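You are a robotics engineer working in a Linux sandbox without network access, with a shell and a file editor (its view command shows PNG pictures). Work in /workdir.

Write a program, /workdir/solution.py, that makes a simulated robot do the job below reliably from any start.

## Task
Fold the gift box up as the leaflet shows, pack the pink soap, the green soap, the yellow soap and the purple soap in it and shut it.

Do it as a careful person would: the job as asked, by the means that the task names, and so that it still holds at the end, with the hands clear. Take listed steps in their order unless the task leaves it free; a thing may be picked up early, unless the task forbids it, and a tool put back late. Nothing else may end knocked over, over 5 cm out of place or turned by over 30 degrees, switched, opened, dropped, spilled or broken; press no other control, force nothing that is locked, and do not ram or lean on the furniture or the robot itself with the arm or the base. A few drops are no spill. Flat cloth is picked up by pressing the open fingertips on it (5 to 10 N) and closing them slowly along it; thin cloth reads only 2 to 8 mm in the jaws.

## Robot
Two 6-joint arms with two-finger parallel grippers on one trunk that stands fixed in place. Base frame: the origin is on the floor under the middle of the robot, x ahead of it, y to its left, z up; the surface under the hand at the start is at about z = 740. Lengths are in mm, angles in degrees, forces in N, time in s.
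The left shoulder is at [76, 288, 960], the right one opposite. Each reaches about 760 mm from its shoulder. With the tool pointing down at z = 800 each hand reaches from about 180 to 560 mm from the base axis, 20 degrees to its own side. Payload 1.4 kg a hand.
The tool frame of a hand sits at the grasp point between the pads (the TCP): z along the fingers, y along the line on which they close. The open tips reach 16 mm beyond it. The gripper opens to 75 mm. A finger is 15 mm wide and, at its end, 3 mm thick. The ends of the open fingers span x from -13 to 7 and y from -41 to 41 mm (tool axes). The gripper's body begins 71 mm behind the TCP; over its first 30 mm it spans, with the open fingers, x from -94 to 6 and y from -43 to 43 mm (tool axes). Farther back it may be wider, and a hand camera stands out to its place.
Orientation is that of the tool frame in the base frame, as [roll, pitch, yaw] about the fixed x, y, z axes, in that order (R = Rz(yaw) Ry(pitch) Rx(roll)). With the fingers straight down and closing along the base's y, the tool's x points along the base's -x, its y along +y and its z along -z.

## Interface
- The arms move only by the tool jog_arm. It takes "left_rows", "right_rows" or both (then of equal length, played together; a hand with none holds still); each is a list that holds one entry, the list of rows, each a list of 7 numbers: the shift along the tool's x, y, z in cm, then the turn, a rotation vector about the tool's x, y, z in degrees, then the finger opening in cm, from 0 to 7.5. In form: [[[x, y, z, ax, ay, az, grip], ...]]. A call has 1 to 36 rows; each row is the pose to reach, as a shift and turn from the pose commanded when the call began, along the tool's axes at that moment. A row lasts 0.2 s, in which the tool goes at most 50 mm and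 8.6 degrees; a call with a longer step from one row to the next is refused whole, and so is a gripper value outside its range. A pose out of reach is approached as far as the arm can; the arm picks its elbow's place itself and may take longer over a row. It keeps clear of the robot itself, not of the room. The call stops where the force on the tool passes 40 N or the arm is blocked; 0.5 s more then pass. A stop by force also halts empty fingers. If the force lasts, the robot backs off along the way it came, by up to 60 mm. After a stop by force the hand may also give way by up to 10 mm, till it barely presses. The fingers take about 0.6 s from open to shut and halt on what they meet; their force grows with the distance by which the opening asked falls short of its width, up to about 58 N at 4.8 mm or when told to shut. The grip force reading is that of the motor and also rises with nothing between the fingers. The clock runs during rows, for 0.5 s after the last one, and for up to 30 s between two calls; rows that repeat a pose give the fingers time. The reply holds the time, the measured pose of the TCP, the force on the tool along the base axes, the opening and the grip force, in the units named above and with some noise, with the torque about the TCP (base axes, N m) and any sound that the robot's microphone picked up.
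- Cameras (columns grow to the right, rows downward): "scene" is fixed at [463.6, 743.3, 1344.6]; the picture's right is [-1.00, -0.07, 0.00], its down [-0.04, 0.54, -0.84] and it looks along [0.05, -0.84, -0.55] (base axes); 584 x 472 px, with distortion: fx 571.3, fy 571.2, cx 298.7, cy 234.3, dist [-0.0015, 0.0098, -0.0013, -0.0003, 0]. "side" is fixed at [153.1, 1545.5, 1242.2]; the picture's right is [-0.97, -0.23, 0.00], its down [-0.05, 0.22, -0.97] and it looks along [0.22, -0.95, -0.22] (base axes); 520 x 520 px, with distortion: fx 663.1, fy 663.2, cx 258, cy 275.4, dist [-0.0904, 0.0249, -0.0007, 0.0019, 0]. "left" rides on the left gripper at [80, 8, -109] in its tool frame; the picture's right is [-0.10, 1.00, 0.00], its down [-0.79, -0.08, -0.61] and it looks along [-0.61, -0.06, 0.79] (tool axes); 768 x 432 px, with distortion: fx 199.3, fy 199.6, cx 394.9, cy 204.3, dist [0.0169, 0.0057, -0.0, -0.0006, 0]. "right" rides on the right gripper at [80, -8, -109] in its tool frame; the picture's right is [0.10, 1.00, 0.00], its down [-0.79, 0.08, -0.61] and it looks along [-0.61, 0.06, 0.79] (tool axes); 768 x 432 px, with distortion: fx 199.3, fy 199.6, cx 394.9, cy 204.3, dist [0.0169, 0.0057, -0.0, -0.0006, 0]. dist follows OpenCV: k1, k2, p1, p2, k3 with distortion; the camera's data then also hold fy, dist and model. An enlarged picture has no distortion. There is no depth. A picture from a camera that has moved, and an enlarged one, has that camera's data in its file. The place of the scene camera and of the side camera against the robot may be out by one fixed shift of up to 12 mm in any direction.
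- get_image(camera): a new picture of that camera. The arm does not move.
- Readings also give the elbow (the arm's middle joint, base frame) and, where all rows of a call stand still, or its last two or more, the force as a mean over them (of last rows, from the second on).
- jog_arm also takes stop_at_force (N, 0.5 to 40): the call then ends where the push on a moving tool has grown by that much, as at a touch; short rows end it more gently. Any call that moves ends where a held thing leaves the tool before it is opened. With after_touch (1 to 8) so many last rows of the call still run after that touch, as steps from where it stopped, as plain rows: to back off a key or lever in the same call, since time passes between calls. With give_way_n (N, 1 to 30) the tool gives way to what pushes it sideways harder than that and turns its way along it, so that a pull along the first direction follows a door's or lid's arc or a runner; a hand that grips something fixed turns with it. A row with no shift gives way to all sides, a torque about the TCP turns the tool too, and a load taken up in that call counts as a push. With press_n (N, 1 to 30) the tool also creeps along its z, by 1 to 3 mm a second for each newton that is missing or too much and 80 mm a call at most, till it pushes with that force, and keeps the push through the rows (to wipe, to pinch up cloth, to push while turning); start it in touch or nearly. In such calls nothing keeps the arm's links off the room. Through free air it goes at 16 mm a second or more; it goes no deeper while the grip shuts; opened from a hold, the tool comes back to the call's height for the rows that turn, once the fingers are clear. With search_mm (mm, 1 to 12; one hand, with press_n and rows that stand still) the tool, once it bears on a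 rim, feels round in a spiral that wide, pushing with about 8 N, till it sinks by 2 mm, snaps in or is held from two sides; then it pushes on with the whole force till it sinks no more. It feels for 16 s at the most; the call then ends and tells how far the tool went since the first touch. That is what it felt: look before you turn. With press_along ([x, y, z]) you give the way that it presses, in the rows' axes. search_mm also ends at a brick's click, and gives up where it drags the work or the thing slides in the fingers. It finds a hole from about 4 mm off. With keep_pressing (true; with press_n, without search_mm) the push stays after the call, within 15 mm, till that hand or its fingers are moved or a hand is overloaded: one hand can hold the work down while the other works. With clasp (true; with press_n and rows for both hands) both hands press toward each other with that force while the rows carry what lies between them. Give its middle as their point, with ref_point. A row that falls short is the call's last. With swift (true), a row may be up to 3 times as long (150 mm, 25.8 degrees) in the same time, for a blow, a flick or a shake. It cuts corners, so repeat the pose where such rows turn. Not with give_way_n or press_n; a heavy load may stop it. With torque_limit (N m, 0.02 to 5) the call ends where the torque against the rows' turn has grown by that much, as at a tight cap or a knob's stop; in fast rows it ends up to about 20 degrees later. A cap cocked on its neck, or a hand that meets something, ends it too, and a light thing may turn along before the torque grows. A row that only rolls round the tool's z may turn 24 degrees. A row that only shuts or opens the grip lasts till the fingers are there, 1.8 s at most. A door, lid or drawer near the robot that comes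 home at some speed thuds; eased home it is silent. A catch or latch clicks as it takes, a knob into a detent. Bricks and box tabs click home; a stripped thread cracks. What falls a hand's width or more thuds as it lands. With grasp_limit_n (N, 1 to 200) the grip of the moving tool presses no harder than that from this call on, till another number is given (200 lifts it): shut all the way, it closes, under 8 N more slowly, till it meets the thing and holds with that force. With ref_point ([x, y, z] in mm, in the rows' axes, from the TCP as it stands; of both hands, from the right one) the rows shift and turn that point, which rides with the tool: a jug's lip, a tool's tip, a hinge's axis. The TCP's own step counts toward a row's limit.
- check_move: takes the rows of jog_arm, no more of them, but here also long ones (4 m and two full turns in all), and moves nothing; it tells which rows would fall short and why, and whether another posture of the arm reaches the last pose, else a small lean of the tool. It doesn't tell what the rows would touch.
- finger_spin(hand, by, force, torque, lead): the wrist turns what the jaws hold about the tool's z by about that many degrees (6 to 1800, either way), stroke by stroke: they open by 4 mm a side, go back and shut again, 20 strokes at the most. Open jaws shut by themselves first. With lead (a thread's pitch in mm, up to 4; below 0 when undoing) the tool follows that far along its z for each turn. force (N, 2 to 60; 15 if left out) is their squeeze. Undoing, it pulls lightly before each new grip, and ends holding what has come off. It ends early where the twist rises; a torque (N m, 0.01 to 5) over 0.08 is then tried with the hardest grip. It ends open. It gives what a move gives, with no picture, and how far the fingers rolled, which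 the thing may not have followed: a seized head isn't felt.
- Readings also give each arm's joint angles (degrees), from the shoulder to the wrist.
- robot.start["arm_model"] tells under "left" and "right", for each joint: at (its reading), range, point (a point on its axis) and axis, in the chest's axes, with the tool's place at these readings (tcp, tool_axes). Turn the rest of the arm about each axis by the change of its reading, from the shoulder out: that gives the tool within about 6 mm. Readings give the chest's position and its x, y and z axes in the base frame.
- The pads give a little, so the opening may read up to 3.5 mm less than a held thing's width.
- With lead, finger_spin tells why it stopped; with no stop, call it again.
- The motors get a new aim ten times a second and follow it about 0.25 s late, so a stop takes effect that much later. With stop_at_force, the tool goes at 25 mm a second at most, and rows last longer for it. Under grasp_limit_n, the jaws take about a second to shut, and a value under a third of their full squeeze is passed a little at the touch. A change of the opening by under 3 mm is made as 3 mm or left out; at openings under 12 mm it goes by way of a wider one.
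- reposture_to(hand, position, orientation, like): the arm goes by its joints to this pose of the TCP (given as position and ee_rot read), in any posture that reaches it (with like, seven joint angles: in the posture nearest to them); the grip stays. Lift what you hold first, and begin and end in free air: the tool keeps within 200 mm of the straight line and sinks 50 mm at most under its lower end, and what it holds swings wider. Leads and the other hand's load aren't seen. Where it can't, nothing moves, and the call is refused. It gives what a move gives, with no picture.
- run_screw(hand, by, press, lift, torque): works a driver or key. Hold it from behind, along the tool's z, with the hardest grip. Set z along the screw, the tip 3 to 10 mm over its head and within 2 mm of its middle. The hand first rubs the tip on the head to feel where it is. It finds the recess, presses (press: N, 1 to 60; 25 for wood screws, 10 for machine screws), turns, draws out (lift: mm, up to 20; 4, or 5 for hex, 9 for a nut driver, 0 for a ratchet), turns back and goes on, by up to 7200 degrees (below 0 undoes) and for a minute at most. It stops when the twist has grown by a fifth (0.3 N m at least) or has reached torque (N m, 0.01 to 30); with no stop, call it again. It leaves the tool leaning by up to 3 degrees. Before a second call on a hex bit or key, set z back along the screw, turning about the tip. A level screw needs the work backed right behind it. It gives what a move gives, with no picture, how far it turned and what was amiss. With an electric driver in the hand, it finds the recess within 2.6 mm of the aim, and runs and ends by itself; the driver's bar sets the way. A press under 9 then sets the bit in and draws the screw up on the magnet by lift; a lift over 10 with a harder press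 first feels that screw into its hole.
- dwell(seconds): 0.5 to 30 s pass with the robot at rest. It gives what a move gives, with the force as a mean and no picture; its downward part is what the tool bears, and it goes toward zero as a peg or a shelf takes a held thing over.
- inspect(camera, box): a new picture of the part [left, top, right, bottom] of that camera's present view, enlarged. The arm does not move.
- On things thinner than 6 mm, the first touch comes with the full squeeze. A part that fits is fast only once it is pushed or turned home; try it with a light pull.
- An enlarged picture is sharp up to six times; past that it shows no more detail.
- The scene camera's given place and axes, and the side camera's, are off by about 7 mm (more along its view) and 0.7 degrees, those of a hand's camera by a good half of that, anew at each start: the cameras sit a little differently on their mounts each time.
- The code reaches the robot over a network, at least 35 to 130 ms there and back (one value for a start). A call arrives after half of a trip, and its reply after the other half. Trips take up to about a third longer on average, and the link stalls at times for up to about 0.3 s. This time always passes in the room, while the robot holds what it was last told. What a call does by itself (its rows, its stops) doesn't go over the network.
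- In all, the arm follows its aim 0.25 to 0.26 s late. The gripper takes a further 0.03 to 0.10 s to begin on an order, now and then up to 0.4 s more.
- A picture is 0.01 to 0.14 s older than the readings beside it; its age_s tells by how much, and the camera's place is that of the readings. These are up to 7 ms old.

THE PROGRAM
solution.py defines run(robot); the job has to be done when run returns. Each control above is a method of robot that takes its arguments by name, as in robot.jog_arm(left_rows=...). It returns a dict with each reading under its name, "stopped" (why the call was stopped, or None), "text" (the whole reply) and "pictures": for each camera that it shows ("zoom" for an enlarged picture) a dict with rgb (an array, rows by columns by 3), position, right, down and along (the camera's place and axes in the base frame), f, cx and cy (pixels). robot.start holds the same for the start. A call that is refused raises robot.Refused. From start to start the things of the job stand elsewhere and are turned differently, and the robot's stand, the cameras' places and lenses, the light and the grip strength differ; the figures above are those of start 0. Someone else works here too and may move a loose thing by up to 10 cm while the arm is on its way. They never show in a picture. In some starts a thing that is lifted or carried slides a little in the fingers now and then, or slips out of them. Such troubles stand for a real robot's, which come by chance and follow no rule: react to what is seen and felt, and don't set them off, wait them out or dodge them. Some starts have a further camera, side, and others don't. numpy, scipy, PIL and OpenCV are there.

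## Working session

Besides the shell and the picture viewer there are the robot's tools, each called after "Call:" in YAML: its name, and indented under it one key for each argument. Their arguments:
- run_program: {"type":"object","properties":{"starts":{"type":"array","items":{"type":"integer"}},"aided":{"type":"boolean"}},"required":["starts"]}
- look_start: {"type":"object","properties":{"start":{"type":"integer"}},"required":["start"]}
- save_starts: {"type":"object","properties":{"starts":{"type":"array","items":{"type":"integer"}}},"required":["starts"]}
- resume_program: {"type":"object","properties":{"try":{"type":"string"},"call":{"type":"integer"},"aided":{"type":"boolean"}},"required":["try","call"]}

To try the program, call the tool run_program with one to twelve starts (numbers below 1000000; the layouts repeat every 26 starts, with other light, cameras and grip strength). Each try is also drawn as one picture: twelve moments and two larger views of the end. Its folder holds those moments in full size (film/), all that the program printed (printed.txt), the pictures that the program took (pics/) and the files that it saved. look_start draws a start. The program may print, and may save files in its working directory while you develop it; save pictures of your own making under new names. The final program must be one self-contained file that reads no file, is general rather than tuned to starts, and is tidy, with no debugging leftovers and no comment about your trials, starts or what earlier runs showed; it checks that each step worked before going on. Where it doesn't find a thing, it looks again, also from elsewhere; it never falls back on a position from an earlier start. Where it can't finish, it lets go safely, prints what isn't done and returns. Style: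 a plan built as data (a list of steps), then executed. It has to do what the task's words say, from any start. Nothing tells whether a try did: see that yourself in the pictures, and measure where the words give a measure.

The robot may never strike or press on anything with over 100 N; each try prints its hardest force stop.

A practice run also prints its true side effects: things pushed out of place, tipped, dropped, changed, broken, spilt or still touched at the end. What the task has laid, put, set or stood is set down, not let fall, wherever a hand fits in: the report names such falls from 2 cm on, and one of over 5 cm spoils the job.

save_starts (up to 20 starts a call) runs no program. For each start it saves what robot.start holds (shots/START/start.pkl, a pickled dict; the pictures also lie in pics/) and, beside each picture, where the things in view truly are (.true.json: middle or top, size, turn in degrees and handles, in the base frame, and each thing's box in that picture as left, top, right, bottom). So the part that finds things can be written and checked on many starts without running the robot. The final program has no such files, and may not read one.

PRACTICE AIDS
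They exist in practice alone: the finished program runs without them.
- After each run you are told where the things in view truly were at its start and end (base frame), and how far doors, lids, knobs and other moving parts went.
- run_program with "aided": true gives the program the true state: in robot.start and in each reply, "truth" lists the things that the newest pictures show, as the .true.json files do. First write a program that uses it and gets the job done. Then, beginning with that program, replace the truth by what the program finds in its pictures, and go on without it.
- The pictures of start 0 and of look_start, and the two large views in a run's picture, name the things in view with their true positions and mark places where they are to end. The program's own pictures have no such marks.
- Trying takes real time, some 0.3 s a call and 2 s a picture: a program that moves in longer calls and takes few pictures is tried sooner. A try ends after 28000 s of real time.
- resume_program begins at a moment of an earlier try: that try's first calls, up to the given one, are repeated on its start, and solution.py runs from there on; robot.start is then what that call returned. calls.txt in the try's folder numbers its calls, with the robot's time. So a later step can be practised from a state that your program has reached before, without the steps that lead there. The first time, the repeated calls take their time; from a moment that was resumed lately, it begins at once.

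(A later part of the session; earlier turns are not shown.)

Call:
run_program:
  starts: [115,127,117,109,111,104,105,106,107,108,110,112]

```text
start 115: the program ran to its end; ended at 1179 s after 834 calls; force stops 0; side effects: none; picture: runs/071_start115/film.png
truly, at the start (base frame, mm): gift box middle [577.0, 180.0, 741.0], turned 41.0 degrees; soap middle [505.0, -68.0, 754.0], turned 5.0 degrees; gift box inside top [576.0, 181.0, 743.0], turned 41.0 degrees; soap middle [511.0, -136.0, 754.0], turned 45.0 degrees; soap middle [517.0, -204.0, 754.0], turned 85.0 degrees; soap middle [523.0, -272.0, 754.0], turned 125.0 degrees; gift box left back ear middle [437.0, 171.0, 741.0], turned to 0.0 degrees (shut 90.0, open 0.0); gift box left lid wing middle [390.0, 241.0, 741.0], turned to 0.0 degrees (shut 90.0, open 0.0); gift box left side middle [493.0, 107.0, 741.0], turned to -0.0 degrees (shut 90.0, open 0.0); wing nut middle [661.0, -500.0, 758.0], turned 180.0 degrees; wing nut middle [661.0, -450.0, 758.0], turned 180.0 degrees; gift box left front ear middle [551.0, 41.0, 741.0], turned to -0.0 degrees (shut 90.0, open 0.0); gift box lid middle [467.0, 305.0, 741.0], turned to -0.0 degrees (shut 90.0, open 0.0); gift box back wall middle [520.0, 244.0, 741.0], turned to -0.0 degrees (shut 90.0, open 0.0); wing nut middle [661.0, -400.0, 758.0], turned 180.0 degrees; gift box lid flap middle [417.0, 362.0, 741.0], turned to 0.0 degrees (shut 90.0, open 0.0)
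truly, at the end (base frame, mm): gift box middle [433.0, 88.0, 741.0], turned -1.0 degrees; soap middle [391.0, 73.0, 753.0], turned 153.0 degrees; gift box inside top [433.0, 90.0, 743.0], turned -1.0 degrees; soap middle [416.0, 108.0, 753.0], turned -162.0 degrees; soap middle [449.0, 70.0, 753.0], turned -105.0 degrees; soap middle [476.0, 107.0, 753.0], turned -86.0 degrees; washcloth middle [576.0, 567.0, 761.0], its own corners [[622.0, 511.0, 743.0], [534.0, 571.0, 743.0], [505.0, 681.0, 749.0], [701.0, 571.0, 745.0]], 40% lying open; wing nut middle [661.0, -450.0, 758.0], turned 180.0 degrees; wing nut middle [661.0, -400.0, 758.0], turned 180.0 degrees; wing nut middle [661.0, -500.0, 758.0], turned 180.0 degrees; wing nut middle [661.0, -350.0, 758.0], turned 180.0 degrees; soap tray middle [512.0, -171.0, 745.0], turned -174.0 degrees
truly, parts that move: gift box left back ear turns from 90 (shut) to 0 (open) degrees: 0 at the start, -10.9 to 158.8 on the way, 89.4 at the end; gift box left lid wing turns from 90 (shut) to 0 (open) degrees: 0 at the start, 0 to 165.2 on the way, 92.6 at the end; gift box left side turns from 90 (shut) to 0 (open) degrees: -0 at the start, -0 to 139.8 on the way, 90.2 at the end; gift box left front ear turns from 90 (shut) to 0 (open) degrees: -0 at the start, -10.9 to 148.1 on the way, 89.6 at the end; gift box lid turns from 90 (shut) to 0 (open) degrees: -0 at the start, -0.2 to 95.7 on the way, 95.7 at the end; gift box back wall turns from 90 (shut) to 0 (open) degrees: -0 at the start, -0.3 to 90.5 on the way, 87.6 at the end; gift box lid flap turns from 90 (shut) to 0 (open) degrees: 0 at the start, 0 to 115.8 on the way, 83.9 at the end; gift box right lid wing turns from 90 (shut) to 0 (open) degrees: 0 at the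 start, 0 to 157.1 on the way, 89.2 at the end

start 127: the program ran to its end; ended at 1425 s after 937 calls; force stops 0; side effects: rounds tray was pushed out of place; picture: runs/071_start127/film.png
truly, at the start (base frame, mm): gift box middle [475.0, 98.0, 741.0], turned 102.0 degrees; soap middle [557.0, -265.0, 754.0], turned -111.0 degrees; gift box inside top [473.0, 97.0, 743.0], turned 102.0 degrees; soap middle [494.0, -240.0, 754.0], turned -71.0 degrees; soap middle [430.0, -216.0, 754.0], turned -31.0 degrees; soap middle [367.0, -192.0, 754.0], turned 9.0 degrees; gift box lid flap middle [238.0, 46.0, 741.0], turned to -0.0 degrees (shut 90.0, open 0.0); gift box lid middle [312.0, 62.0, 741.0], turned to -0.0 degrees (shut 90.0, open 0.0); gift box right lid wing middle [288.0, 159.0, 741.0], turned to 0.0 degrees (shut 90.0, open 0.0); gift box left lid wing middle [330.0, -36.0, 741.0], turned to 0.0 degrees (shut 90.0, open 0.0); gift box back wall middle [391.0, 79.0, 741.0], turned to -0.0 degrees (shut 90.0, open 0.0); gift box right back ear middle [368.0, 187.0, 741.0], turned to 0.0 degrees (shut 90.0, open 0.0); soap tray middle [462.0, -228.0, 745.0], turned 69.0 degrees; gift box left back ear middle [415.0, -28.0, 741.0], turned to 0.0 degrees (shut 90.0, open 0.0); gift box right side middle [451.0, 206.0, 741.0], turned to 0.0 degrees (shut 90.0, open 0.0); gift box left side middle [498.0, -11.0, 741.0], turned to -0.0 degrees (shut 90.0, open 0.0)
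truly, at the end (base frame, mm): gift box middle [518.0, -161.0, 741.0], turned 46.0 degrees; soap middle [502.0, -214.0, 753.0], turned 104.0 degrees; gift box inside top [517.0, -160.0, 743.0], turned 46.0 degrees; soap middle [525.0, -183.0, 753.0], turned 96.0 degrees; soap middle [558.0, -163.0, 753.0], turned 171.0 degrees; soap middle [564.0, -123.0, 753.0], turned 167.0 degrees; washcloth middle [476.0, 517.0, 761.0], its own corners [[522.0, 461.0, 743.0], [434.0, 521.0, 743.0], [405.0, 631.0, 749.0], [601.0, 521.0, 745.0]], 40% lying open; wing nut middle [561.0, -550.0, 758.0], turned -180.0 degrees; wing nut middle [561.0, -500.0, 758.0], turned -180.0 degrees; wing nut middle [561.0, -450.0, 758.0], turned -180.0 degrees; soap tray middle [444.0, -302.0, 745.0], turned 78.0 degrees; wing nut middle [561.0, -400.0, 758.0], turned -180.0 degrees; gift box left side middle [458.0, -223.0, 766.0], turned to 89.3 degrees (shut 90.0, open 0.0); gift box left front ear middle [520.0, -243.0, 766.0], turned to 89.6 degrees (shut 90.0, open 0.0); gift box left lid wing middle [364.0, -134.0, 810.0], turned to 70.1 degrees (shut 90.0, open 0.0)
truly, parts that move: gift box lid flap turns from 90 (shut) to 0 (open) degrees: -0 at the start, -0 to 104.3 on the way, 25.5 at the end; gift box lid turns from 90 (shut) to 0 (open) degrees: -0 at the start, -0 to 91 on the way, 42 at the end; gift box right lid wing turns from 90 (shut) to 0 (open) degrees: 0 at the start, 0 to 162.6 on the way, 85.1 at the end; gift box left lid wing turns from 90 (shut) to 0 (open) degrees: 0 at the start, 0 to 154.7 on the way, 70.1 at the end; gift box back wall turns from 90 (shut) to 0 (open) degrees: -0 at the start, -0.6 to 90.5 on the way, 12.8 at the end; gift box right back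 ear turns from 90 (shut) to 0 (open) degrees: 0 at the start, 0 to 153.1 on the way, 87.4 at the end; gift box left back ear turns from 90 (shut) to 0 (open) degrees: 0 at the start, -4.3 to 158 on the way, 90.2 at the end; gift box right side turns from 90 (shut) to 0 (open) degrees: 0 at the start, 0 to 133.5 on the way, 89.3 at the end
Stopped: it did not work to raise the back wall. Not done: raise the back wall, shut the lid

start 117: the program ran to its end; ended at 1298 s after 913 calls; force stops 4, the hardest at 40 N; side effects: none; picture: runs/071_start117/film.png
truly, at the start (base frame, mm): gift box middle [454.0, 32.0, 741.0], turned 5.0 degrees; soap middle [698.0, -162.0, 754.0], turned -67.0 degrees; gift box inside top [454.0, 34.0, 743.0], turned 5.0 degrees; soap middle [636.0, -189.0, 754.0], turned -27.0 degrees; soap middle [573.0, -215.0, 754.0], turned 13.0 degrees; soap middle [510.0, -242.0, 754.0], turned 53.0 degrees; gift box left side middle [344.0, 23.0, 741.0], turned to -0.0 degrees (shut 90.0, open 0.0); gift box left back ear middle [337.0, 108.0, 741.0], turned to 0.0 degrees (shut 90.0, open 0.0); gift box left front ear middle [352.0, -64.0, 741.0], turned to -0.0 degrees (shut 90.0, open 0.0); gift box left lid wing middle [340.0, 192.0, 741.0], turned to 0.0 degrees (shut 90.0, open 0.0); gift box back wall middle [447.0, 118.0, 741.0], turned to -0.0 degrees (shut 90.0, open 0.0); gift box front wall middle [462.0, -53.0, 741.0], turned to -0.0 degrees (shut 90.0, open 0.0); gift box wall top middle [464.0, -80.0, 741.0], turned to -0.0 degrees (shut 90.0, open 0.0); gift box lid middle [440.0, 198.0, 741.0], turned to -0.0 degrees (shut 90.0, open 0.0); gift box inner wall middle [467.0, -107.0, 741.0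], turned to -0.0 degrees (shut 90.0, open 0.0); gift box lid flap middle [433.0, 274.0, 741.0], turned to 0.0 degrees (shut 90.0, open 0.0)
truly, at the end (base frame, mm): gift box middle [380.0, 93.0, 741.0], turned 176.0 degrees; soap middle [425.0, 112.0, 753.0], turned -24.0 degrees; gift box inside top [380.0, 91.0, 743.0], turned 176.0 degrees; soap middle [391.0, 56.0, 753.0], turned 48.0 degrees; soap middle [362.0, 104.0, 753.0], turned -175.0 degrees; soap middle [337.0, 66.0, 753.0], turned -132.0 degrees; washcloth middle [476.0, 567.0, 761.0], its own corners [[522.0, 511.0, 743.0], [434.0, 571.0, 743.0], [405.0, 681.0, 749.0], [601.0, 571.0, 745.0]], 40% lying open; wing nut middle [561.0, -450.0, 758.0], turned 180.0 degrees; wing nut middle [561.0, -400.0, 758.0], turned 180.0 degrees; wing nut middle [561.0, -500.0, 758.0], turned 180.0 degrees; wing nut middle [561.0, -350.0, 758.0], turned 180.0 degrees; parts holder middle [679.0, -425.0, 750.0], turned -90.0 degrees; long wall middle [709.0, -450.0, 773.0], turned 180.0 degrees; short wall middle [709.0, -400.0, 773.0], turned 180.0 degrees; long wall middle [709.0, -500.0, 773.0], turned 180.0 degrees; short wall middle [709.0, -350.0, 773.0], turned 180.0 degrees
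truly, parts that move: gift box left side turns from 90 (shut) to 0 (open) degrees: -0 at the start, -0 to 135.7 on the way, 89.5 at the end; gift box left back ear turns from 90 (shut) to 0 (open) degrees: 0 at the start, -2.5 to 156.8 on the way, 89.4 at the end; gift box left front ear turns from 90 (shut) to 0 (open) degrees: -0 at the start, -2.6 to 147.3 on the way, 89.6 at the end; gift box left lid wing turns from 90 (shut) to 0 (open) degrees: 0 at the start, 0 to 162.2 on the way, 91.6 at the end; gift box back wall turns from 90 (shut) to 0 (open) degrees: -0 at the start, -0.3 to 90.5 on the way, 87.4 at the end; gift box front wall turns from 90 (shut) to 0 (open) degrees: -0 at the start, -0 to 90.7 on the way, 89.4 at the end; gift box wall top turns from 90 (shut) to 0 (open) degrees: -0 at the start, -0.3 to 92.6 on the way, 91.1 at the end; gift box lid turns from 90 (shut) to 0 (open) degrees: -0 at the start, -0.1 to 93.8 on the way, 93.8 at the end

start 109: the program ran to its end; ended at 1419 s after 1033 calls; force stops 0; side effects: none; picture: runs/071_start109/film.png
truly, at the start (base frame, mm): gift box middle [440.0, 179.0, 741.0], turned -9.0 degrees; soap middle [283.0, -105.0, 754.0], turned 69.0 degrees; gift box inside top [441.0, 180.0, 743.0], turned -9.0 degrees; soap middle [347.0, -129.0, 754.0], turned 109.0 degrees; soap middle [410.0, -153.0, 754.0], turned 149.0 degrees; soap middle [474.0, -177.0, 754.0], turned -171.0 degrees; gift box left front ear middle [317.0, 111.0, 741.0], turned to -0.0 degrees (shut 90.0, open 0.0); soap tray middle [378.0, -141.0, 745.0], turned -111.0 degrees; gift box left side middle [331.0, 197.0, 741.0], turned to -0.0 degrees (shut 90.0, open 0.0); gift box front wall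 middle [426.0, 94.0, 741.0], turned to -0.0 degrees (shut 90.0, open 0.0); gift box wall top middle [422.0, 67.0, 741.0], turned to -0.0 degrees (shut 90.0, open 0.0); gift box inner wall middle [417.0, 41.0, 741.0], turned to -0.0 degrees (shut 90.0, open 0.0); gift box left back ear middle [345.0, 281.0, 741.0], turned to 0.0 degrees (shut 90.0, open 0.0); gift box back wall middle [454.0, 263.0, 741.0], turned to -0.0 degrees (shut 90.0, open 0.0); wing nut middle [511.0, -350.0, 758.0], turned 180.0 degrees; gift box right front ear middle [535.0, 74.0, 741.0], turned to -0.0 degrees (shut 90.0, open 0.0)
truly, at the end (base frame, mm): gift box middle [508.0, -95.0, 741.0], turned 16.0 degrees; soap middle [473.0, -140.0, 753.0], turned -124.0 degrees; gift box inside top [508.0, -93.0, 743.0], turned 16.0 degrees; soap middle [491.0, -101.0, 753.0], turned -118.0 degrees; soap middle [529.0, -112.0, 753.0], turned -30.0 degrees; soap middle [569.0, -91.0, 753.0], turned 94.0 degrees; washcloth middle [426.0, 567.0, 761.0], its own corners [[472.0, 511.0, 743.0], [384.0, 571.0, 743.0], [355.0, 681.0, 749.0], [551.0, 571.0, 745.0]], 40% lying open; wing nut middle [511.0, -500.0, 758.0], turned 180.0 degrees; wing nut middle [511.0, -450.0, 758.0], turned 180.0 degrees; wing nut middle [511.0, -400.0, 758.0], turned 180.0 degrees; wing nut middle [511.0, -350.0, 758.0], turned 180.0 degrees; long wall middle [659.0, -500.0, 773.0], turned 180.0 degrees; parts holder middle [629.0, -425.0, 750.0], turned -90.0 degrees; long wall middle [659.0, -450.0, 773.0], turned 180.0 degrees; soap tray middle [362.0, -185.0, 745.0], turned -127.0 degrees; short wall middle [659.0, -400.0, 773.0], turned 180.0 degrees
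truly, parts that move: gift box left front ear turns from 90 (shut) to 0 (open) degrees: -0 at the start, -2.7 to 142.7 on the way, 89.6 at the end; gift box left side turns from 90 (shut) to 0 (open) degrees: -0 at the start, -0 to 135.7 on the way, 91.6 at the end; gift box front wall turns from 90 (shut) to 0 (open) degrees: -0 at the start, -0.3 to 90.7 on the way, 89.4 at the end; gift box wall top turns from 90 (shut) to 0 (open) degrees: -0 at the start, -0.3 to 93.6 on the way, 91.7 at the end; gift box inner wall turns from 90 (shut) to 0 (open) degrees: -0 at the start, -0 to 113.8 on the way, 87.4 at the end; gift box left back ear turns from 90 (shut) to 0 (open) degrees: 0 at the start, -2.6 to 154.7 on the way, 88.8 at the end; gift box back wall turns from 90 (shut) to 0 (open) degrees: -0 at the start, -0.7 to 90.6 on the way, 50.1 at the end; gift box right front ear turns from 90 (shut) to 0 (open) degrees: -0 at the start, -7.8 to 141.4 on the way, 89.6 at the end
Stopped: it did not work to shut the lid. Not done: shut the lid

start 111: the program ran to its end; ended at 1275 s after 807 calls; force stops 0; side effects: none; picture: runs/071_start111/film.png
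truly, at the start (base frame, mm): gift box middle [490.0, 179.0, 741.0], turned -90.0 degrees; soap middle [404.0, -28.0, 754.0], turned -24.0 degrees; gift box inside top [491.0, 179.0, 743.0], turned -90.0 degrees; soap middle [376.0, -90.0, 754.0], turned 16.0 degrees; soap middle [348.0, -152.0, 754.0], turned 56.0 degrees; soap middle [320.0, -214.0, 754.0], turned 96.0 degrees; soap tray middle [362.0, -121.0, 745.0], turned 156.0 degrees; gift box inner wall middle [350.0, 179.0, 741.0], turned to -0.0 degrees (shut 90.0, open 0.0); gift box right front ear middle [402.0, 69.0, 741.0], turned to -0.0 degrees (shut 90.0, open 0.0); gift box wall top middle [377.0, 179.0, 741.0], turned to -0.0 degrees (shut 90.0, open 0.0); gift box front wall middle [404.0, 179.0, 741.0], turned to -0.0 degrees (shut 90.0, open 0.0); wing nut middle [561.0, -300.0, 758.0], turned 180.0 degrees; wing nut middle [561.0, -350.0, 758.0], turned 180.0 degrees; gift box right side middle [490.0, 68.0, 741.0], turned to -0.0 degrees (shut 90.0, open 0.0); gift box left front ear middle [402.0, 290.0, 741.0], turned to -0.0 degrees (shut 90.0, open 0.0); wing nut middle [561.0, -400.0, 758.0], turned 180.0 degrees
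truly, at the end (base frame, mm): gift box middle [444.0, 185.0, 742.0], turned -125.0 degrees; soap middle [404.0, -28.0, 754.0], turned -24.0 degrees; gift box inside top [445.0, 184.0, 743.0], turned -125.0 degrees; soap middle [376.0, -90.0, 754.0], turned 16.0 degrees; soap middle [348.0, -152.0, 754.0], turned 56.0 degrees; soap middle [320.0, -214.0, 754.0], turned 96.0 degrees; gift box wall top middle [369.0, 237.0, 783.0], turned to 37.9 degrees (shut 90.0, open 0.0); gift box inner wall middle [387.0, 224.0, 794.0], turned to 71.2 degrees (shut 90.0, open 0.0); gift box left front ear middle [427.0, 272.0, 770.0], turned to 80.7 degrees (shut 90.0, open 0.0); gift box front wall middle [381.0, 229.0, 761.0], turned to 51.8 degrees (shut 90.0, open 0.0); gift box right front ear middle [357.0, 170.0, 770.0], turned to 81.7 degrees (shut 90.0, open 0.0); gift box left side middle [495.0, 260.0, 765.0], turned to 80.8 degrees (shut 90.0, open 0.0); wing nut middle [561.0, -450.0, 758.0], turned 180.0 degrees; wing nut middle [561.0, -400.0, 758.0], turned 180.0 degrees; wing nut middle [561.0, -350.0, 758.0], turned 180.0 degrees; gift box right side middle [392.0, 111.0, 765.0], turned to 80.4 degrees (shut 90.0, open 0.0)
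truly, parts that move: gift box inner wall turns from 90 (shut) to 0 (open) degrees: -0 at the start, -0 to 122.7 on the way, 71.2 at the end; gift box right front ear turns from 90 (shut) to 0 (open) degrees: -0 at the start, -6.8 to 141.8 on the way, 81.7 at the end; gift box wall top turns from 90 (shut) to 0 (open) degrees: -0 at the start, -0.3 to 70.9 on the way, 37.9 at the end; gift box front wall turns from 90 (shut) to 0 (open) degrees: -0 at the start, -0 to 90.7 on the way, 51.8 at the end; gift box right side turns from 90 (shut) to 0 (open) degrees: -0 at the start, -0 to 137.8 on the way, 80.4 at the end; gift box left front ear turns from 90 (shut) to 0 (open) degrees: -0 at the start, -7.3 to 141.4 on the way, 80.7 at the end; gift box left side turns from 90 (shut) to 0 (open) degrees: -0 at the start, -0 to 138 on the way, 80.8 at the end; gift box left back ear turns from 90 (shut) to 0 (open) degrees: 0 at the start, -7.3 to 159.9 on the way, 90.7 at the end
Stopped: it did not work to roll the front wall over the ears. Not done: roll the front wall over the ears, click the tabs into their slots, fold the left wing up, fold the right wing up, fold the flap up, fold the right back ear in, raise the back wall, pack the pink soap, pack the green soap, pack the yellow soap, pack the purple soap, shut the lid

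start 104: the program ran to its end; ended at 1201 s after 783 calls; force stops 0; side effects: none; picture: runs/071_start104/film.png
truly, at the start (base frame, mm): gift box middle [457.0, 23.0, 741.0], turned 77.0 degrees; soap middle [645.0, -198.0, 754.0], turned -99.0 degrees; gift box inside top [456.0, 24.0, 743.0], turned 77.0 degrees; soap middle [578.0, -188.0, 754.0], turned -59.0 degrees; soap middle [510.0, -178.0, 754.0], turned -19.0 degrees; soap middle [443.0, -168.0, 754.0], turned 21.0 degrees; gift box lid middle [296.0, 62.0, 741.0], turned to -0.0 degrees (shut 90.0, open 0.0); gift box left lid wing middle [270.0, -34.0, 741.0], turned to 0.0 degrees (shut 90.0, open 0.0); gift box lid flap middle [222.0, 79.0, 741.0], turned to -0.0 degrees (shut 90.0, open 0.0); gift box back wall middle [374.0, 43.0, 741.0], turned to -0.0 degrees (shut 90.0, open 0.0); gift box left back ear middle [349.0, -64.0, 741.0], turned to 0.0 degrees (shut 90.0, open 0.0); gift box right lid wing middle [316.0, 159.0, 741.0], turned to 0.0 degrees (shut 90.0, open 0.0); gift box left side middle [432.0, -84.0, 741.0], turned to 0.0 degrees (shut 90.0, open 0.0); gift box right back ear middle [400.0, 150.0, 741.0], turned to 0.0 degrees (shut 90.0, open 0.0); soap tray middle [544.0, -183.0, 745.0], turned 81.0 degrees; gift box left front ear middle [517.0, -104.0, 741.0], turned to -0.0 degrees (shut 90.0, open 0.0)
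truly, at the end (base frame, mm): gift box middle [440.0, 44.0, 741.0], turned 21.0 degrees; soap middle [409.0, 15.0, 753.0], turned -18.0 degrees; gift box inside top [440.0, 46.0, 743.0], turned 21.0 degrees; soap middle [417.0, 59.0, 753.0], turned 17.0 degrees; soap middle [462.0, 33.0, 753.0], turned 163.0 degrees; soap middle [469.0, 78.0, 753.0], turned -178.0 degrees; washcloth middle [476.0, 517.0, 761.0], its own corners [[522.0, 461.0, 743.0], [434.0, 521.0, 743.0], [405.0, 631.0, 749.0], [601.0, 521.0, 745.0]], 40% lying open; wing nut middle [561.0, -550.0, 758.0], turned 180.0 degrees; wing nut middle [561.0, -500.0, 758.0], turned 180.0 degrees; wing nut middle [561.0, -450.0, 758.0], turned 180.0 degrees; wing nut middle [561.0, -400.0, 758.0], turned 180.0 degrees; gift box back wall middle [417.0, 103.0, 766.0], turned to 87.4 degrees (shut 90.0, open 0.0); gift box left back ear middle [363.0, 77.0, 766.0], turned to 89.4 degrees (shut 90.0, open 0.0); gift box right back ear middle [474.0, 120.0, 766.0], turned to 89.4 degrees (shut 90.0, open 0.0)
truly, parts that move: gift box lid turns from 90 (shut) to 0 (open) degrees: -0 at the start, -0 to 93.9 on the way, 93.9 at the end; gift box left lid wing turns from 90 (shut) to 0 (open) degrees: 0 at the start, 0 to 157.2 on the way, 88.9 at the end; gift box lid flap turns from 90 (shut) to 0 (open) degrees: -0 at the start, -0 to 124.3 on the way, 85.8 at the end; gift box back wall turns from 90 (shut) to 0 (open) degrees: -0 at the start, -0.7 to 90.5 on the way, 87.4 at the end; gift box left back ear turns from 90 (shut) to 0 (open) degrees: 0 at the start, -13 to 157.8 on the way, 89.4 at the end; gift box right lid wing turns from 90 (shut) to 0 (open) degrees: 0 at the start, 0 to 160.3 on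 the way, 91.1 at the end; gift box left side turns from 90 (shut) to 0 (open) degrees: 0 at the start, 0 to 140.8 on the way, 89.7 at the end; gift box right back ear turns from 90 (shut) to 0 (open) degrees: 0 at the start, -2.2 to 156.7 on the way, 89.4 at the end

start 105: the program did not end by itself; ended at 117 s after 60 calls; force stops 0; side effects: none; picture: runs/071_start105/film.png
truly, at the start (base frame, mm): gift box middle [432.0, 251.0, 741.0], turned 0.0 degrees; soap middle [350.0, -82.0, 754.0], turned 108.0 degrees; gift box inside top [432.0, 252.0, 743.0], turned 0.0 degrees; soap middle [414.0, -61.0, 754.0], turned 148.0 degrees; soap middle [479.0, -39.0, 754.0], turned -172.0 degrees; soap middle [543.0, -18.0, 754.0], turned -132.0 degrees; gift box left front ear middle [321.0, 164.0, 741.0], turned to -0.0 degrees (shut 90.0, open 0.0); wing nut middle [511.0, -400.0, 758.0], turned 180.0 degrees; gift box left side middle [321.0, 251.0, 741.0], turned to -0.0 degrees (shut 90.0, open 0.0); wing nut middle [511.0, -350.0, 758.0], turned 180.0 degrees; gift box wall top middle [431.0, 138.0, 741.0], turned to -0.0 degrees (shut 90.0, open 0.0); gift box front wall middle [431.0, 165.0, 741.0], turned to -0.0 degrees (shut 90.0, open 0.0); gift box inner wall middle [431.0, 111.0, 741.0], turned to -0.0 degrees (shut 90.0, open 0.0); wing nut middle [511.0, -300.0, 758.0], turned 180.0 degrees; gift box left back ear middle [322.0, 337.0, 741.0], turned to 0.0 degrees (shut 90.0, open 0.0); wing nut middle [511.0, -250.0, 758.0], turned 180.0 degrees
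truly, at the end (base frame, mm): gift box middle [432.0, 251.0, 741.0], turned 0.0 degrees; soap middle [350.0, -82.0, 754.0], turned 108.0 degrees; gift box inside top [432.0, 252.0, 743.0], turned 0.0 degrees; soap middle [414.0, -61.0, 754.0], turned 148.0 degrees; soap middle [479.0, -39.0, 754.0], turned -172.0 degrees; soap middle [543.0, -18.0, 754.0], turned -132.0 degrees; gift box left back ear middle [322.0, 337.0, 741.0], turned to 0.0 degrees (shut 90.0, open 0.0); gift box left lid wing middle [333.0, 420.0, 741.0], turned to 0.0 degrees (shut 90.0, open 0.0); gift box left side middle [321.0, 251.0, 741.0], turned to -0.0 degrees (shut 90.0, open 0.0); gift box back wall middle [432.0, 336.0, 741.0], turned to -0.0 degrees (shut 90.0, open 0.0); wing nut middle [511.0, -400.0, 758.0], turned 180.0 degrees; gift box lid middle [433.0, 417.0, 741.0], turned to -0.0 degrees (shut 90.0, open 0.0); wing nut middle [511.0, -350.0, 758.0], turned 180.0 degrees; gift box left front ear middle [321.0, 164.0, 741.0], turned to -0.0 degrees (shut 90.0, open 0.0); wing nut middle [511.0, -300.0, 758.0], turned 180.0 degrees; gift box lid flap middle [433.0, 493.0, 741.0], turned to 0.0 degrees (shut 90.0, open 0.0)
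truly, parts that move: gift box left front ear turns from 90 (shut) to 0 (open) degrees: -0 at the start, -0 to -0 on the way, -0 at the end; gift box left side turns from 90 (shut) to 0 (open) degrees: -0 at the start, -0 to -0 on the way, -0 at the end; gift box wall top turns from 90 (shut) to 0 (open) degrees: -0 at the start, -0 to -0 on the way, -0 at the end; gift box front wall turns from 90 (shut) to 0 (open) degrees: -0 at the start, -0 to -0 on the way, -0 at the end; gift box inner wall turns from 90 (shut) to 0 (open) degrees: -0 at the start, -0 to -0 on the way, -0 at the end; gift box left back ear turns from 90 (shut) to 0 (open) degrees: 0 at the start, 0 to 0 on the way, 0 at the end; gift box left lid wing turns from 90 (shut) to 0 (open) degrees: 0 at the start, 0 to 0 on the way, 0 at the end; gift box back wall turns from 90 (shut) to 0 (open) degrees: -0 at the start, -0 to -0 on the way, -0 at the end

start 106: the program ran to its end; ended at 11 s after 13 calls; force stops 0; side effects: none; picture: runs/071_start106/film.png
truly, at the start (base frame, mm): gift box middle [391.0, 85.0, 741.0], turned -64.0 degrees; soap middle [281.0, -158.0, 754.0], turned 100.0 degrees; gift box inside top [392.0, 86.0, 743.0], turned -64.0 degrees; soap middle [348.0, -146.0, 754.0], turned 140.0 degrees; soap middle [415.0, -134.0, 754.0], turned 180.0 degrees; soap middle [482.0, -123.0, 754.0], turned -140.0 degrees; gift box front wall middle [313.0, 48.0, 741.0], turned to -0.0 degrees (shut 90.0, open 0.0); gift box left front ear middle [264.0, 146.0, 741.0], turned to -0.0 degrees (shut 90.0, open 0.0); gift box wall top middle [289.0, 36.0, 741.0], turned to -0.0 degrees (shut 90.0, open 0.0); gift box left side middle [343.0, 185.0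, 741.0], turned to -0.0 degrees (shut 90.0, open 0.0); gift box inner wall middle [264.0, 24.0, 741.0], turned to -0.0 degrees (shut 90.0, open 0.0); soap tray middle [382.0, -140.0, 745.0], turned -80.0 degrees; gift box back wall middle [468.0, 122.0, 741.0], turned to -0.0 degrees (shut 90.0, open 0.0); gift box left back ear middle [419.0, 221.0, 741.0], turned to 0.0 degrees (shut 90.0, open 0.0); gift box right front ear middle [360.0, -53.0, 741.0], turned to -0.0 degrees (shut 90.0, open 0.0); gift box right side middle [439.0, -15.0, 741.0], turned to -0.0 degrees (shut 90.0, open 0.0)
truly, at the end (base frame, mm): gift box middle [391.0, 85.0, 741.0], turned -64.0 degrees; soap middle [281.0, -158.0, 754.0], turned 100.0 degrees; gift box inside top [392.0, 86.0, 743.0], turned -64.0 degrees; soap middle [348.0, -146.0, 754.0], turned 140.0 degrees; soap middle [415.0, -134.0, 754.0], turned 180.0 degrees; soap middle [482.0, -123.0, 754.0], turned -140.0 degrees; washcloth middle [376.0, 567.0, 761.0], its own corners [[422.0, 511.0, 743.0], [334.0, 571.0, 743.0], [305.0, 681.0, 749.0], [501.0, 571.0, 745.0]], 40% lying open; soap tray middle [382.0, -140.0, 745.0], turned -80.0 degrees; gift box right front ear middle [360.0, -53.0, 741.0], turned to -0.0 degrees (shut 90.0, open 0.0); wing nut middle [461.0, -350.0, 758.0], turned 180.0 degrees; wing nut middle [461.0, -400.0, 758.0], turned 180.0 degrees; gift box right side middle [439.0, -15.0, 741.0], turned to -0.0 degrees (shut 90.0, open 0.0); gift box inner wall middle [264.0, 24.0, 741.0], turned to -0.0 degrees (shut 90.0, open 0.0); gift box wall top middle [289.0, 36.0, 741.0], turned to -0.0 degrees (shut 90.0, open 0.0); gift box front wall middle [313.0, 48.0, 741.0], turned to -0.0 degrees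 (shut 90.0, open 0.0); wing nut middle [461.0, -450.0, 758.0], turned 180.0 degrees
truly, parts that move: gift box front wall turns from 90 (shut) to 0 (open) degrees: -0 at the start, -0 to -0 on the way, -0 at the end; gift box left front ear turns from 90 (shut) to 0 (open) degrees: -0 at the start, -0 to -0 on the way, -0 at the end; gift box wall top turns from 90 (shut) to 0 (open) degrees: -0 at the start, -0 to -0 on the way, -0 at the end; gift box left side turns from 90 (shut) to 0 (open) degrees: -0 at the start, -0 to -0 on the way, -0 at the end; gift box inner wall turns from 90 (shut) to 0 (open) degrees: -0 at the start, -0 to -0 on the way, -0 at the end; gift box back wall turns from 90 (shut) to 0 (open) degrees: -0 at the start, -0 to -0 on the way, -0 at the end; gift box left back ear turns from 90 (shut) to 0 (open) degrees: 0 at the start, 0 to 0 on the way, 0 at the end; gift box right front ear turns from 90 (shut) to 0 (open) degrees: -0 at the start, -0 to -0 on the way, -0 at the end
Stopped: the blank cannot be made out. Not done: fold the left side up, fold the right side up, fold the left front ear in, fold the right front ear in, fold the left back ear in, fold the right back ear in, raise the front wall, roll the front wall over the ears, click the tabs into their slots, fold the left wing up, fold the right wing up, fold the flap up, raise the back wall, pack the pink soap, pack the green soap, pack the yellow soap, pack the purple soap, shut the lid

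start 107: the program ran to its end; ended at 1290 s after 920 calls; force stops 0; side effects: none; picture: runs/071_start107/film.png
truly, at the start (base frame, mm): gift box middle [444.0, 162.0, 741.0], turned 23.0 degrees; soap middle [256.0, -160.0, 754.0], turned 91.0 degrees; gift box inside top [444.0, 164.0, 743.0], turned 23.0 degrees; soap middle [324.0, -159.0, 754.0], turned 131.0 degrees; soap middle [392.0, -158.0, 754.0], turned 171.0 degrees; soap middle [460.0, -157.0, 754.0], turned -149.0 degrees; gift box left side middle [342.0, 119.0, 741.0], turned to -0.0 degrees (shut 90.0, open 0.0); gift box left front ear middle [377.0, 39.0, 741.0], turned to -0.0 degrees (shut 90.0, open 0.0); gift box left back ear middle [309.0, 198.0, 741.0], turned to 0.0 degrees (shut 90.0, open 0.0); gift box front wall middle [478.0, 83.0, 741.0], turned to -0.0 degrees (shut 90.0, open 0.0); soap tray middle [358.0, -158.0, 745.0], turned -89.0 degrees; gift box wall top middle [488.0, 58.0, 741.0], turned to -0.0 degrees (shut 90.0, open 0.0); gift box back wall middle [411.0, 241.0, 741.0], turned to -0.0 degrees (shut 90.0, open 0.0); gift box inner wall middle [499.0, 33.0, 741.0], turned to -0.0 degrees (shut 90.0, open 0.0); gift box left lid wing middle [287.0, 279.0, 741.0], turned to 0.0 degrees (shut 90.0, open 0.0); gift box lid middle [380.0, 316.0, 741.0], turned to -0.0 degrees (shut 90.0, open 0.0)
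truly, at the end (base frame, mm): gift box middle [318.0, 146.0, 741.0], turned -7.0 degrees; soap middle [279.0, 135.0, 753.0], turned 85.0 degrees; gift box inside top [318.0, 148.0, 743.0], turned -7.0 degrees; soap middle [304.0, 169.0, 753.0], turned -91.0 degrees; soap middle [334.0, 126.0, 753.0], turned -46.0 degrees; soap middle [361.0, 162.0, 753.0], turned -1.0 degrees; washcloth middle [426.0, 567.0, 761.0], its own corners [[472.0, 511.0, 743.0], [384.0, 571.0, 743.0], [355.0, 681.0, 749.0], [551.0, 571.0, 745.0]], 40% lying open; wing nut middle [511.0, -450.0, 758.0], turned 180.0 degrees; wing nut middle [511.0, -500.0, 758.0], turned 180.0 degrees; wing nut middle [511.0, -400.0, 758.0], turned 180.0 degrees; wing nut middle [511.0, -350.0, 758.0], turned 180.0 degrees; parts holder middle [629.0, -425.0, 750.0], turned -90.0 degrees; long wall middle [659.0, -450.0, 773.0], turned 180.0 degrees; long wall middle [659.0, -500.0, 773.0], turned 180.0 degrees; short wall middle [659.0, -400.0, 773.0], turned 180.0 degrees; soap tray middle [358.0, -158.0, 745.0], turned -89.0 degrees
truly, parts that move: gift box left side turns from 90 (shut) to 0 (open) degrees: -0 at the start, -0 to 138.9 on the way, 89.6 at the end; gift box left front ear turns from 90 (shut) to 0 (open) degrees: -0 at the start, -9.1 to 147.2 on the way, 89.6 at the end; gift box left back ear turns from 90 (shut) to 0 (open) degrees: 0 at the start, -9.1 to 154.7 on the way, 89.4 at the end; gift box front wall turns from 90 (shut) to 0 (open) degrees: -0 at the start, -0.3 to 91 on the way, 89.4 at the end; gift box wall top turns from 90 (shut) to 0 (open) degrees: -0 at the start, -0.3 to 92 on the way, 89.9 at the end; gift box back wall turns from 90 (shut) to 0 (open) degrees: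 -0 at the start, -0.7 to 90.5 on the way, 87.5 at the end; gift box inner wall turns from 90 (shut) to 0 (open) degrees: -0 at the start, -0 to 115.2 on the way, 89.3 at the end; gift box left lid wing turns from 90 (shut) to 0 (open) degrees: 0 at the start, 0 to 163.2 on the way, 92.8 at the end

start 108: the program ran to its end; ended at 1354 s after 913 calls; force stops 0; side effects: none; picture: runs/071_start108/film.png
truly, at the start (base frame, mm): gift box middle [421.0, 198.0, 741.0], turned 48.0 degrees; soap middle [261.0, -227.0, 754.0], turned 147.0 degrees; gift box inside top [420.0, 199.0, 743.0], turned 48.0 degrees; soap middle [299.0, -170.0, 754.0], turned -173.0 degrees; soap middle [336.0, -113.0, 754.0], turned -133.0 degrees; soap middle [373.0, -56.0, 754.0], turned -93.0 degrees; soap tray middle [317.0, -142.0, 745.0], turned -33.0 degrees; gift box left back ear middle [284.0, 173.0, 741.0], turned to 0.0 degrees (shut 90.0, open 0.0); gift box left side middle [347.0, 116.0, 741.0], turned to -0.0 degrees (shut 90.0, open 0.0); gift box left lid wing middle [229.0, 237.0, 741.0], turned to 0.0 degrees (shut 90.0, open 0.0); gift box back wall middle [357.0, 255.0, 741.0], turned to -0.0 degrees (shut 90.0, open 0.0); gift box lid middle [297.0, 309.0, 741.0], turned to -0.0 degrees (shut 90.0, open 0.0); gift box left front ear middle [413.0, 58.0, 741.0], turned to -0.0 degrees (shut 90.0, open 0.0); gift box front wall middle [485.0, 141.0, 741.0], turned to -0.0 degrees (shut 90.0, open 0.0); wing nut middle [511.0, -300.0, 758.0], turned -180.0 degrees; gift box lid flap middle [241.0, 360.0, 741.0], turned to 0.0 degrees (shut 90.0, open 0.0)
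truly, at the end (base frame, mm): gift box middle [402.0, 111.0, 741.0], turned 12.0 degrees; soap middle [366.0, 83.0, 753.0], turned 160.0 degrees; gift box inside top [402.0, 113.0, 743.0], turned 12.0 degrees; soap middle [380.0, 128.0, 753.0], turned -15.0 degrees; soap middle [424.0, 96.0, 753.0], turned 29.0 degrees; soap middle [438.0, 143.0, 753.0], turned 40.0 degrees; wing nut middle [511.0, -450.0, 758.0], turned -180.0 degrees; washcloth middle [425.0, 617.0, 761.0], its own corners [[471.0, 561.0, 743.0], [384.0, 621.0, 743.0], [355.0, 732.0, 749.0], [550.0, 622.0, 745.0]], 40% lying open; wing nut middle [511.0, -400.0, 758.0], turned -180.0 degrees; wing nut middle [511.0, -350.0, 758.0], turned -180.0 degrees; wing nut middle [511.0, -300.0, 758.0], turned -180.0 degrees; long wall middle [659.0, -450.0, 773.0], turned -180.0 degrees; parts holder middle [629.0, -375.0, 750.0], turned -90.0 degrees; long wall middle [659.0, -400.0, 773.0], turned -180.0 degrees; short wall middle [659.0, -350.0, 773.0], turned -180.0 degrees; soap tray middle [314.0, -145.0, 745.0], turned -32.0 degrees
truly, parts that move: gift box left back ear turns from 90 (shut) to 0 (open) degrees: 0 at the start, -6.4 to 155.8 on the way, 89.4 at the end; gift box left side turns from 90 (shut) to 0 (open) degrees: -0 at the start, -0 to 137.6 on the way, 89.5 at the end; gift box left lid wing turns from 90 (shut) to 0 (open) degrees: 0 at the start, 0 to 159.6 on the way, 90.9 at the end; gift box back wall turns from 90 (shut) to 0 (open) degrees: -0 at the start, -0.4 to 90.5 on the way, 87.5 at the end; gift box lid turns from 90 (shut) to 0 (open) degrees: -0 at the start, -0 to 94.8 on the way, 94.8 at the end; gift box left front ear turns from 90 (shut) to 0 (open) degrees: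 -0 at the start, -6.4 to 138.8 on the way, 89.6 at the end; gift box front wall turns from 90 (shut) to 0 (open) degrees: -0 at the start, -0.6 to 90.6 on the way, 89.4 at the end; gift box lid flap turns from 90 (shut) to 0 (open) degrees: 0 at the start, 0 to 123.4 on the way, 84.9 at the end

start 110: the program ran to its end; ended at 1260 s after 764 calls; force stops 0; side effects: none; picture: runs/071_start110/film.png
truly, at the start (base frame, mm): gift box middle [402.0, 166.0, 741.0], turned 21.0 degrees; soap middle [367.0, -309.0, 754.0], turned 171.0 degrees; gift box inside top [402.0, 167.0, 743.0], turned 21.0 degrees; soap middle [378.0, -241.0, 754.0], turned -149.0 degrees; soap middle [388.0, -174.0, 754.0], turned -109.0 degrees; soap middle [398.0, -107.0, 754.0], turned -69.0 degrees; gift box left front ear middle [331.0, 44.0, 741.0], turned to -0.0 degrees (shut 90.0, open 0.0); gift box left side middle [299.0, 125.0, 741.0], turned to -0.0 degrees (shut 90.0, open 0.0); gift box front wall middle [433.0, 86.0, 741.0], turned to -0.0 degrees (shut 90.0, open 0.0); gift box wall top middle [443.0, 60.0, 741.0], turned to -0.0 degrees (shut 90.0, open 0.0); soap tray middle [383.0, -208.0, 745.0], turned -9.0 degrees; gift box left back ear middle [268.0, 205.0, 741.0], turned to 0.0 degrees (shut 90.0, open 0.0); gift box inner wall middle [453.0, 35.0, 741.0], turned to -0.0 degrees (shut 90.0, open 0.0); wing nut middle [511.0, -350.0, 758.0], turned 180.0 degrees; gift box back wall middle [371.0, 246.0, 741.0], turned to -0.0 degrees (shut 90.0, open 0.0); wing nut middle [511.0, -400.0, 758.0], turned 180.0 degrees
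truly, at the end (base frame, mm): gift box middle [441.0, 164.0, 742.0], turned -134.0 degrees; soap middle [367.0, -309.0, 754.0], turned 171.0 degrees; gift box inside top [443.0, 163.0, 743.0], turned -134.0 degrees; soap middle [378.0, -241.0, 754.0], turned -149.0 degrees; soap middle [388.0, -174.0, 754.0], turned -109.0 degrees; soap middle [398.0, -107.0, 754.0], turned -69.0 degrees; washcloth middle [426.0, 567.0, 761.0], its own corners [[472.0, 511.0, 743.0], [384.0, 571.0, 743.0], [355.0, 681.0, 749.0], [551.0, 571.0, 745.0]], 40% lying open; wing nut middle [511.0, -450.0, 758.0], turned 180.0 degrees; wing nut middle [511.0, -500.0, 758.0], turned 180.0 degrees; wing nut middle [511.0, -400.0, 758.0], turned 180.0 degrees; wing nut middle [511.0, -350.0, 758.0], turned 180.0 degrees; soap tray middle [383.0, -208.0, 745.0], turned -9.0 degrees; parts holder middle [629.0, -425.0, 750.0], turned -90.0 degrees; long wall middle [659.0, -450.0, 773.0], turned 180.0 degrees; long wall middle [659.0, -500.0, 773.0], turned 180.0 degrees; short wall middle [659.0, -400.0, 773.0], turned 180.0 degrees
truly, parts that move: gift box left front ear turns from 90 (shut) to 0 (open) degrees: -0 at the start, -4.2 to 143.3 on the way, 82.3 at the end; gift box left side turns from 90 (shut) to 0 (open) degrees: -0 at the start, -0 to 136.5 on the way, 81.6 at the end; gift box front wall turns from 90 (shut) to 0 (open) degrees: -0 at the start, -0.4 to 90.7 on the way, 51.9 at the end; gift box wall top turns from 90 (shut) to 0 (open) degrees: -0 at the start, -0.3 to 82.3 on the way, 42.2 at the end; gift box left back ear turns from 90 (shut) to 0 (open) degrees: 0 at the start, -4.2 to 154.3 on the way, 87.9 at the end; gift box inner wall turns from 90 (shut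) to 0 (open) degrees: -0 at the start, -0 to 121 on the way, 68.1 at the end; gift box back wall turns from 90 (shut) to 0 (open) degrees: -0 at the start, -0.3 to 0.8 on the way, -0 at the end; gift box lid flap turns from 90 (shut) to 0 (open) degrees: 0 at the start, 0 to 0 on the way, 0 at the end
Stopped: it did not work to roll the front wall over the ears. Not done: roll the front wall over the ears, click the tabs into their slots, fold the left wing up, fold the right wing up, fold the flap up, raise the back wall, pack the pink soap, pack the green soap, pack the yellow soap, pack the purple soap, shut the lid

start 112: the program ran to its end; ended at 1113 s after 823 calls; force stops 0; side effects: none; picture: runs/071_start112/film.png
truly, at the start (base frame, mm): gift box middle [437.0, 77.0, 741.0], turned -89.0 degrees; soap middle [447.0, -210.0, 754.0], turned -93.0 degrees; gift box inside top [438.0, 77.0, 743.0], turned -89.0 degrees; soap middle [379.0, -207.0, 754.0], turned -53.0 degrees; soap middle [311.0, -203.0, 754.0], turned -13.0 degrees; soap middle [243.0, -200.0, 754.0], turned 27.0 degrees; soap tray middle [345.0, -205.0, 745.0], turned 87.0 degrees; gift box inner wall middle [296.0, 74.0, 741.0], turned to 0.0 degrees (shut 90.0, open 0.0); gift box wall top middle [323.0, 75.0, 741.0], turned to -0.0 degrees (shut 90.0, open 0.0); gift box front wall middle [351.0, 75.0, 741.0], turned to -0.0 degrees (shut 90.0, open 0.0); gift box right front ear middle [351.0, -35.0, 741.0], turned to -0.0 degrees (shut 90.0, open 0.0); gift box left front ear middle [347.0, 186.0, 741.0], turned to -0.0 degrees (shut 90.0, open 0.0); gift box right side middle [438.0, -34.0, 741.0], turned to -0.0 degrees (shut 90.0, open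 0.0); gift box left side middle [435.0, 187.0, 741.0], turned to -0.0 degrees (shut 90.0, open 0.0); wing nut middle [511.0, -400.0, 758.0], turned 180.0 degrees; gift box right back ear middle [524.0, -32.0, 741.0], turned to 0.0 degrees (shut 90.0, open 0.0)
truly, at the end (base frame, mm): gift box middle [313.0, 118.0, 741.0], turned -10.0 degrees; soap middle [272.0, 109.0, 753.0], turned 47.0 degrees; gift box inside top [314.0, 119.0, 743.0], turned -10.0 degrees; soap middle [302.0, 144.0, 753.0], turned 73.0 degrees; soap middle [326.0, 98.0, 753.0], turned 147.0 degrees; soap middle [357.0, 131.0, 753.0], turned 2.0 degrees; washcloth middle [426.0, 517.0, 760.0], its own corners [[472.0, 461.0, 743.0], [384.0, 521.0, 743.0], [355.0, 631.0, 749.0], [551.0, 521.0, 745.0]], 40% lying open; wing nut middle [511.0, -450.0, 758.0], turned 180.0 degrees; wing nut middle [511.0, -500.0, 758.0], turned 180.0 degrees; wing nut middle [511.0, -400.0, 758.0], turned 180.0 degrees; wing nut middle [511.0, -550.0, 758.0], turned 180.0 degrees; soap tray middle [345.0, -205.0, 745.0], turned 87.0 degrees; parts holder middle [629.0, -475.0, 750.0], turned -90.0 degrees; short wall middle [659.0, -450.0, 773.0], turned 180.0 degrees; long wall middle [659.0, -500.0, 773.0], turned 180.0 degrees; short wall middle [659.0, -400.0, 773.0], turned 180.0 degrees
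truly, parts that move: gift box inner wall turns from 90 (shut) to 0 (open) degrees: 0 at the start, 0 to 113.3 on the way, 88.4 at the end; gift box wall top turns from 90 (shut) to 0 (open) degrees: -0 at the start, -0.3 to 92.3 on the way, 90.7 at the end; gift box front wall turns from 90 (shut) to 0 (open) degrees: -0 at the start, -0.7 to 91.1 on the way, 89.4 at the end; gift box right front ear turns from 90 (shut) to 0 (open) degrees: -0 at the start, -7.7 to 144 on the way, 89.6 at the end; gift box left front ear turns from 90 (shut) to 0 (open) degrees: -0 at the start, -6.4 to 141.7 on the way, 89.6 at the end; gift box right side turns from 90 (shut) to 0 (open) degrees: -0 at the start, -0 to 138.2 on the way, 89.4 at the end; gift box left side turns from 90 (shut) to 0 (open) degrees: -0 at the start, -0 to 137.6 on the way, 89.5 at the end; gift box right back ear turns from 90 (shut) to 0 (open) degrees: 0 at the start, -7.7 to 155.2 on the way, 89.4 at the end
```

```bash
cd /workdir; for s in 105 106; do echo == $s; cat runs/071_start$s/printed.txt | tail; tail -8 runs/071_start$s/calls.txt; ls runs/071_start$s runs/071_start$s/pics | head -60 | tr '\n' ' '; done; free -m; nproc
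```

```text
== 105
53 99.5 s inspect
54 102.4 s jog_arm
55 102.5 s inspect
56 107.7 s jog_arm
57 116.5 s inspect
58 116.7 s inspect
59 116.8 s inspect
60 117.0 s inspect
runs/071_start105: calls.txt film film.png pics printed.txt solution.py  runs/071_start105/pics: 000_left.json 000_left.png 000_right.json 000_right.png 000_scene.json 000_scene.png 000_side.json 000_side.png 001_zoom.json 001_zoom.png 002_zoom.json 002_zoom.png 003_zoom.json 003_zoom.png 009_zoom.json 009_zoom.png 011_zoom.json 011_zoom.png 014_zoom.json 014_zoom.png 016_zoom.json 016_zoom.png 019_zoom.json 019_zoom.png 021_zoom.json 021_zoom.png 024_zoom.json 024_zoom.png 026_zoom.json 026_zoom.png 029_zoom.json 029_zoom.png 031_zoom.json 031_zoom.png 034_zoom.json 034_zoom.png 037_zoom.json 037_zoom.png 043_zoom.json 043_zoom.png 045_zoom.json 045_zoom.png 048_zoom.json 048_zoom.png 050_zoom.json 050_zoom.png 053_zoom.json 053_zoom.png 055_zoom.json 055_zoom.png 058_zoom.json == 106
Stopped: the blank cannot be made out. Not done: fold the left side up, fold the right side up, fold the left front ear in, fold the right front ear in, fold the left back ear in, fold the right back ear in, raise the front wall, roll the front wall over the ears, click the tabs into their slots, fold the left wing up, fold the right wing up, fold the flap up, raise the back wall, pack the pink soap, pack the green soap, pack the yellow soap, pack the purple soap, shut the lid
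6 6.2 s inspect
7 6.3 s inspect
8 7.5 s inspect
9 7.6 s inspect
10 7.7 s inspect
11 9.7 s jog_arm
12 10.5 s jog_arm
13 11.4 s jog_arm
runs/071_start106: calls.txt film film.png pics printed.txt solution.py  runs/071_start106/pics: 000_left.json 000_left.png 000_right.json 000_right.png 000_scene.json 000_scene.png 000_side.json 000_side.png 001_zoom.json 001_zoom.png 002_zoom.json 002_zoom.png 003_zoom.json 003_zoom.png 006_zoom.json 006_zoom.png 007_zoom.json 007_zoom.png 008_zoom.json 008_zoom.png 009_zoom.json 009_zoom.png 010_zoom.json 010_zoom.png 011_zoom.json 011_zoom.png                total        used        free      shared  buff/cache   available
Mem:            3987         335        3703          13         144        3651
Swap:              0           0           0
2
```

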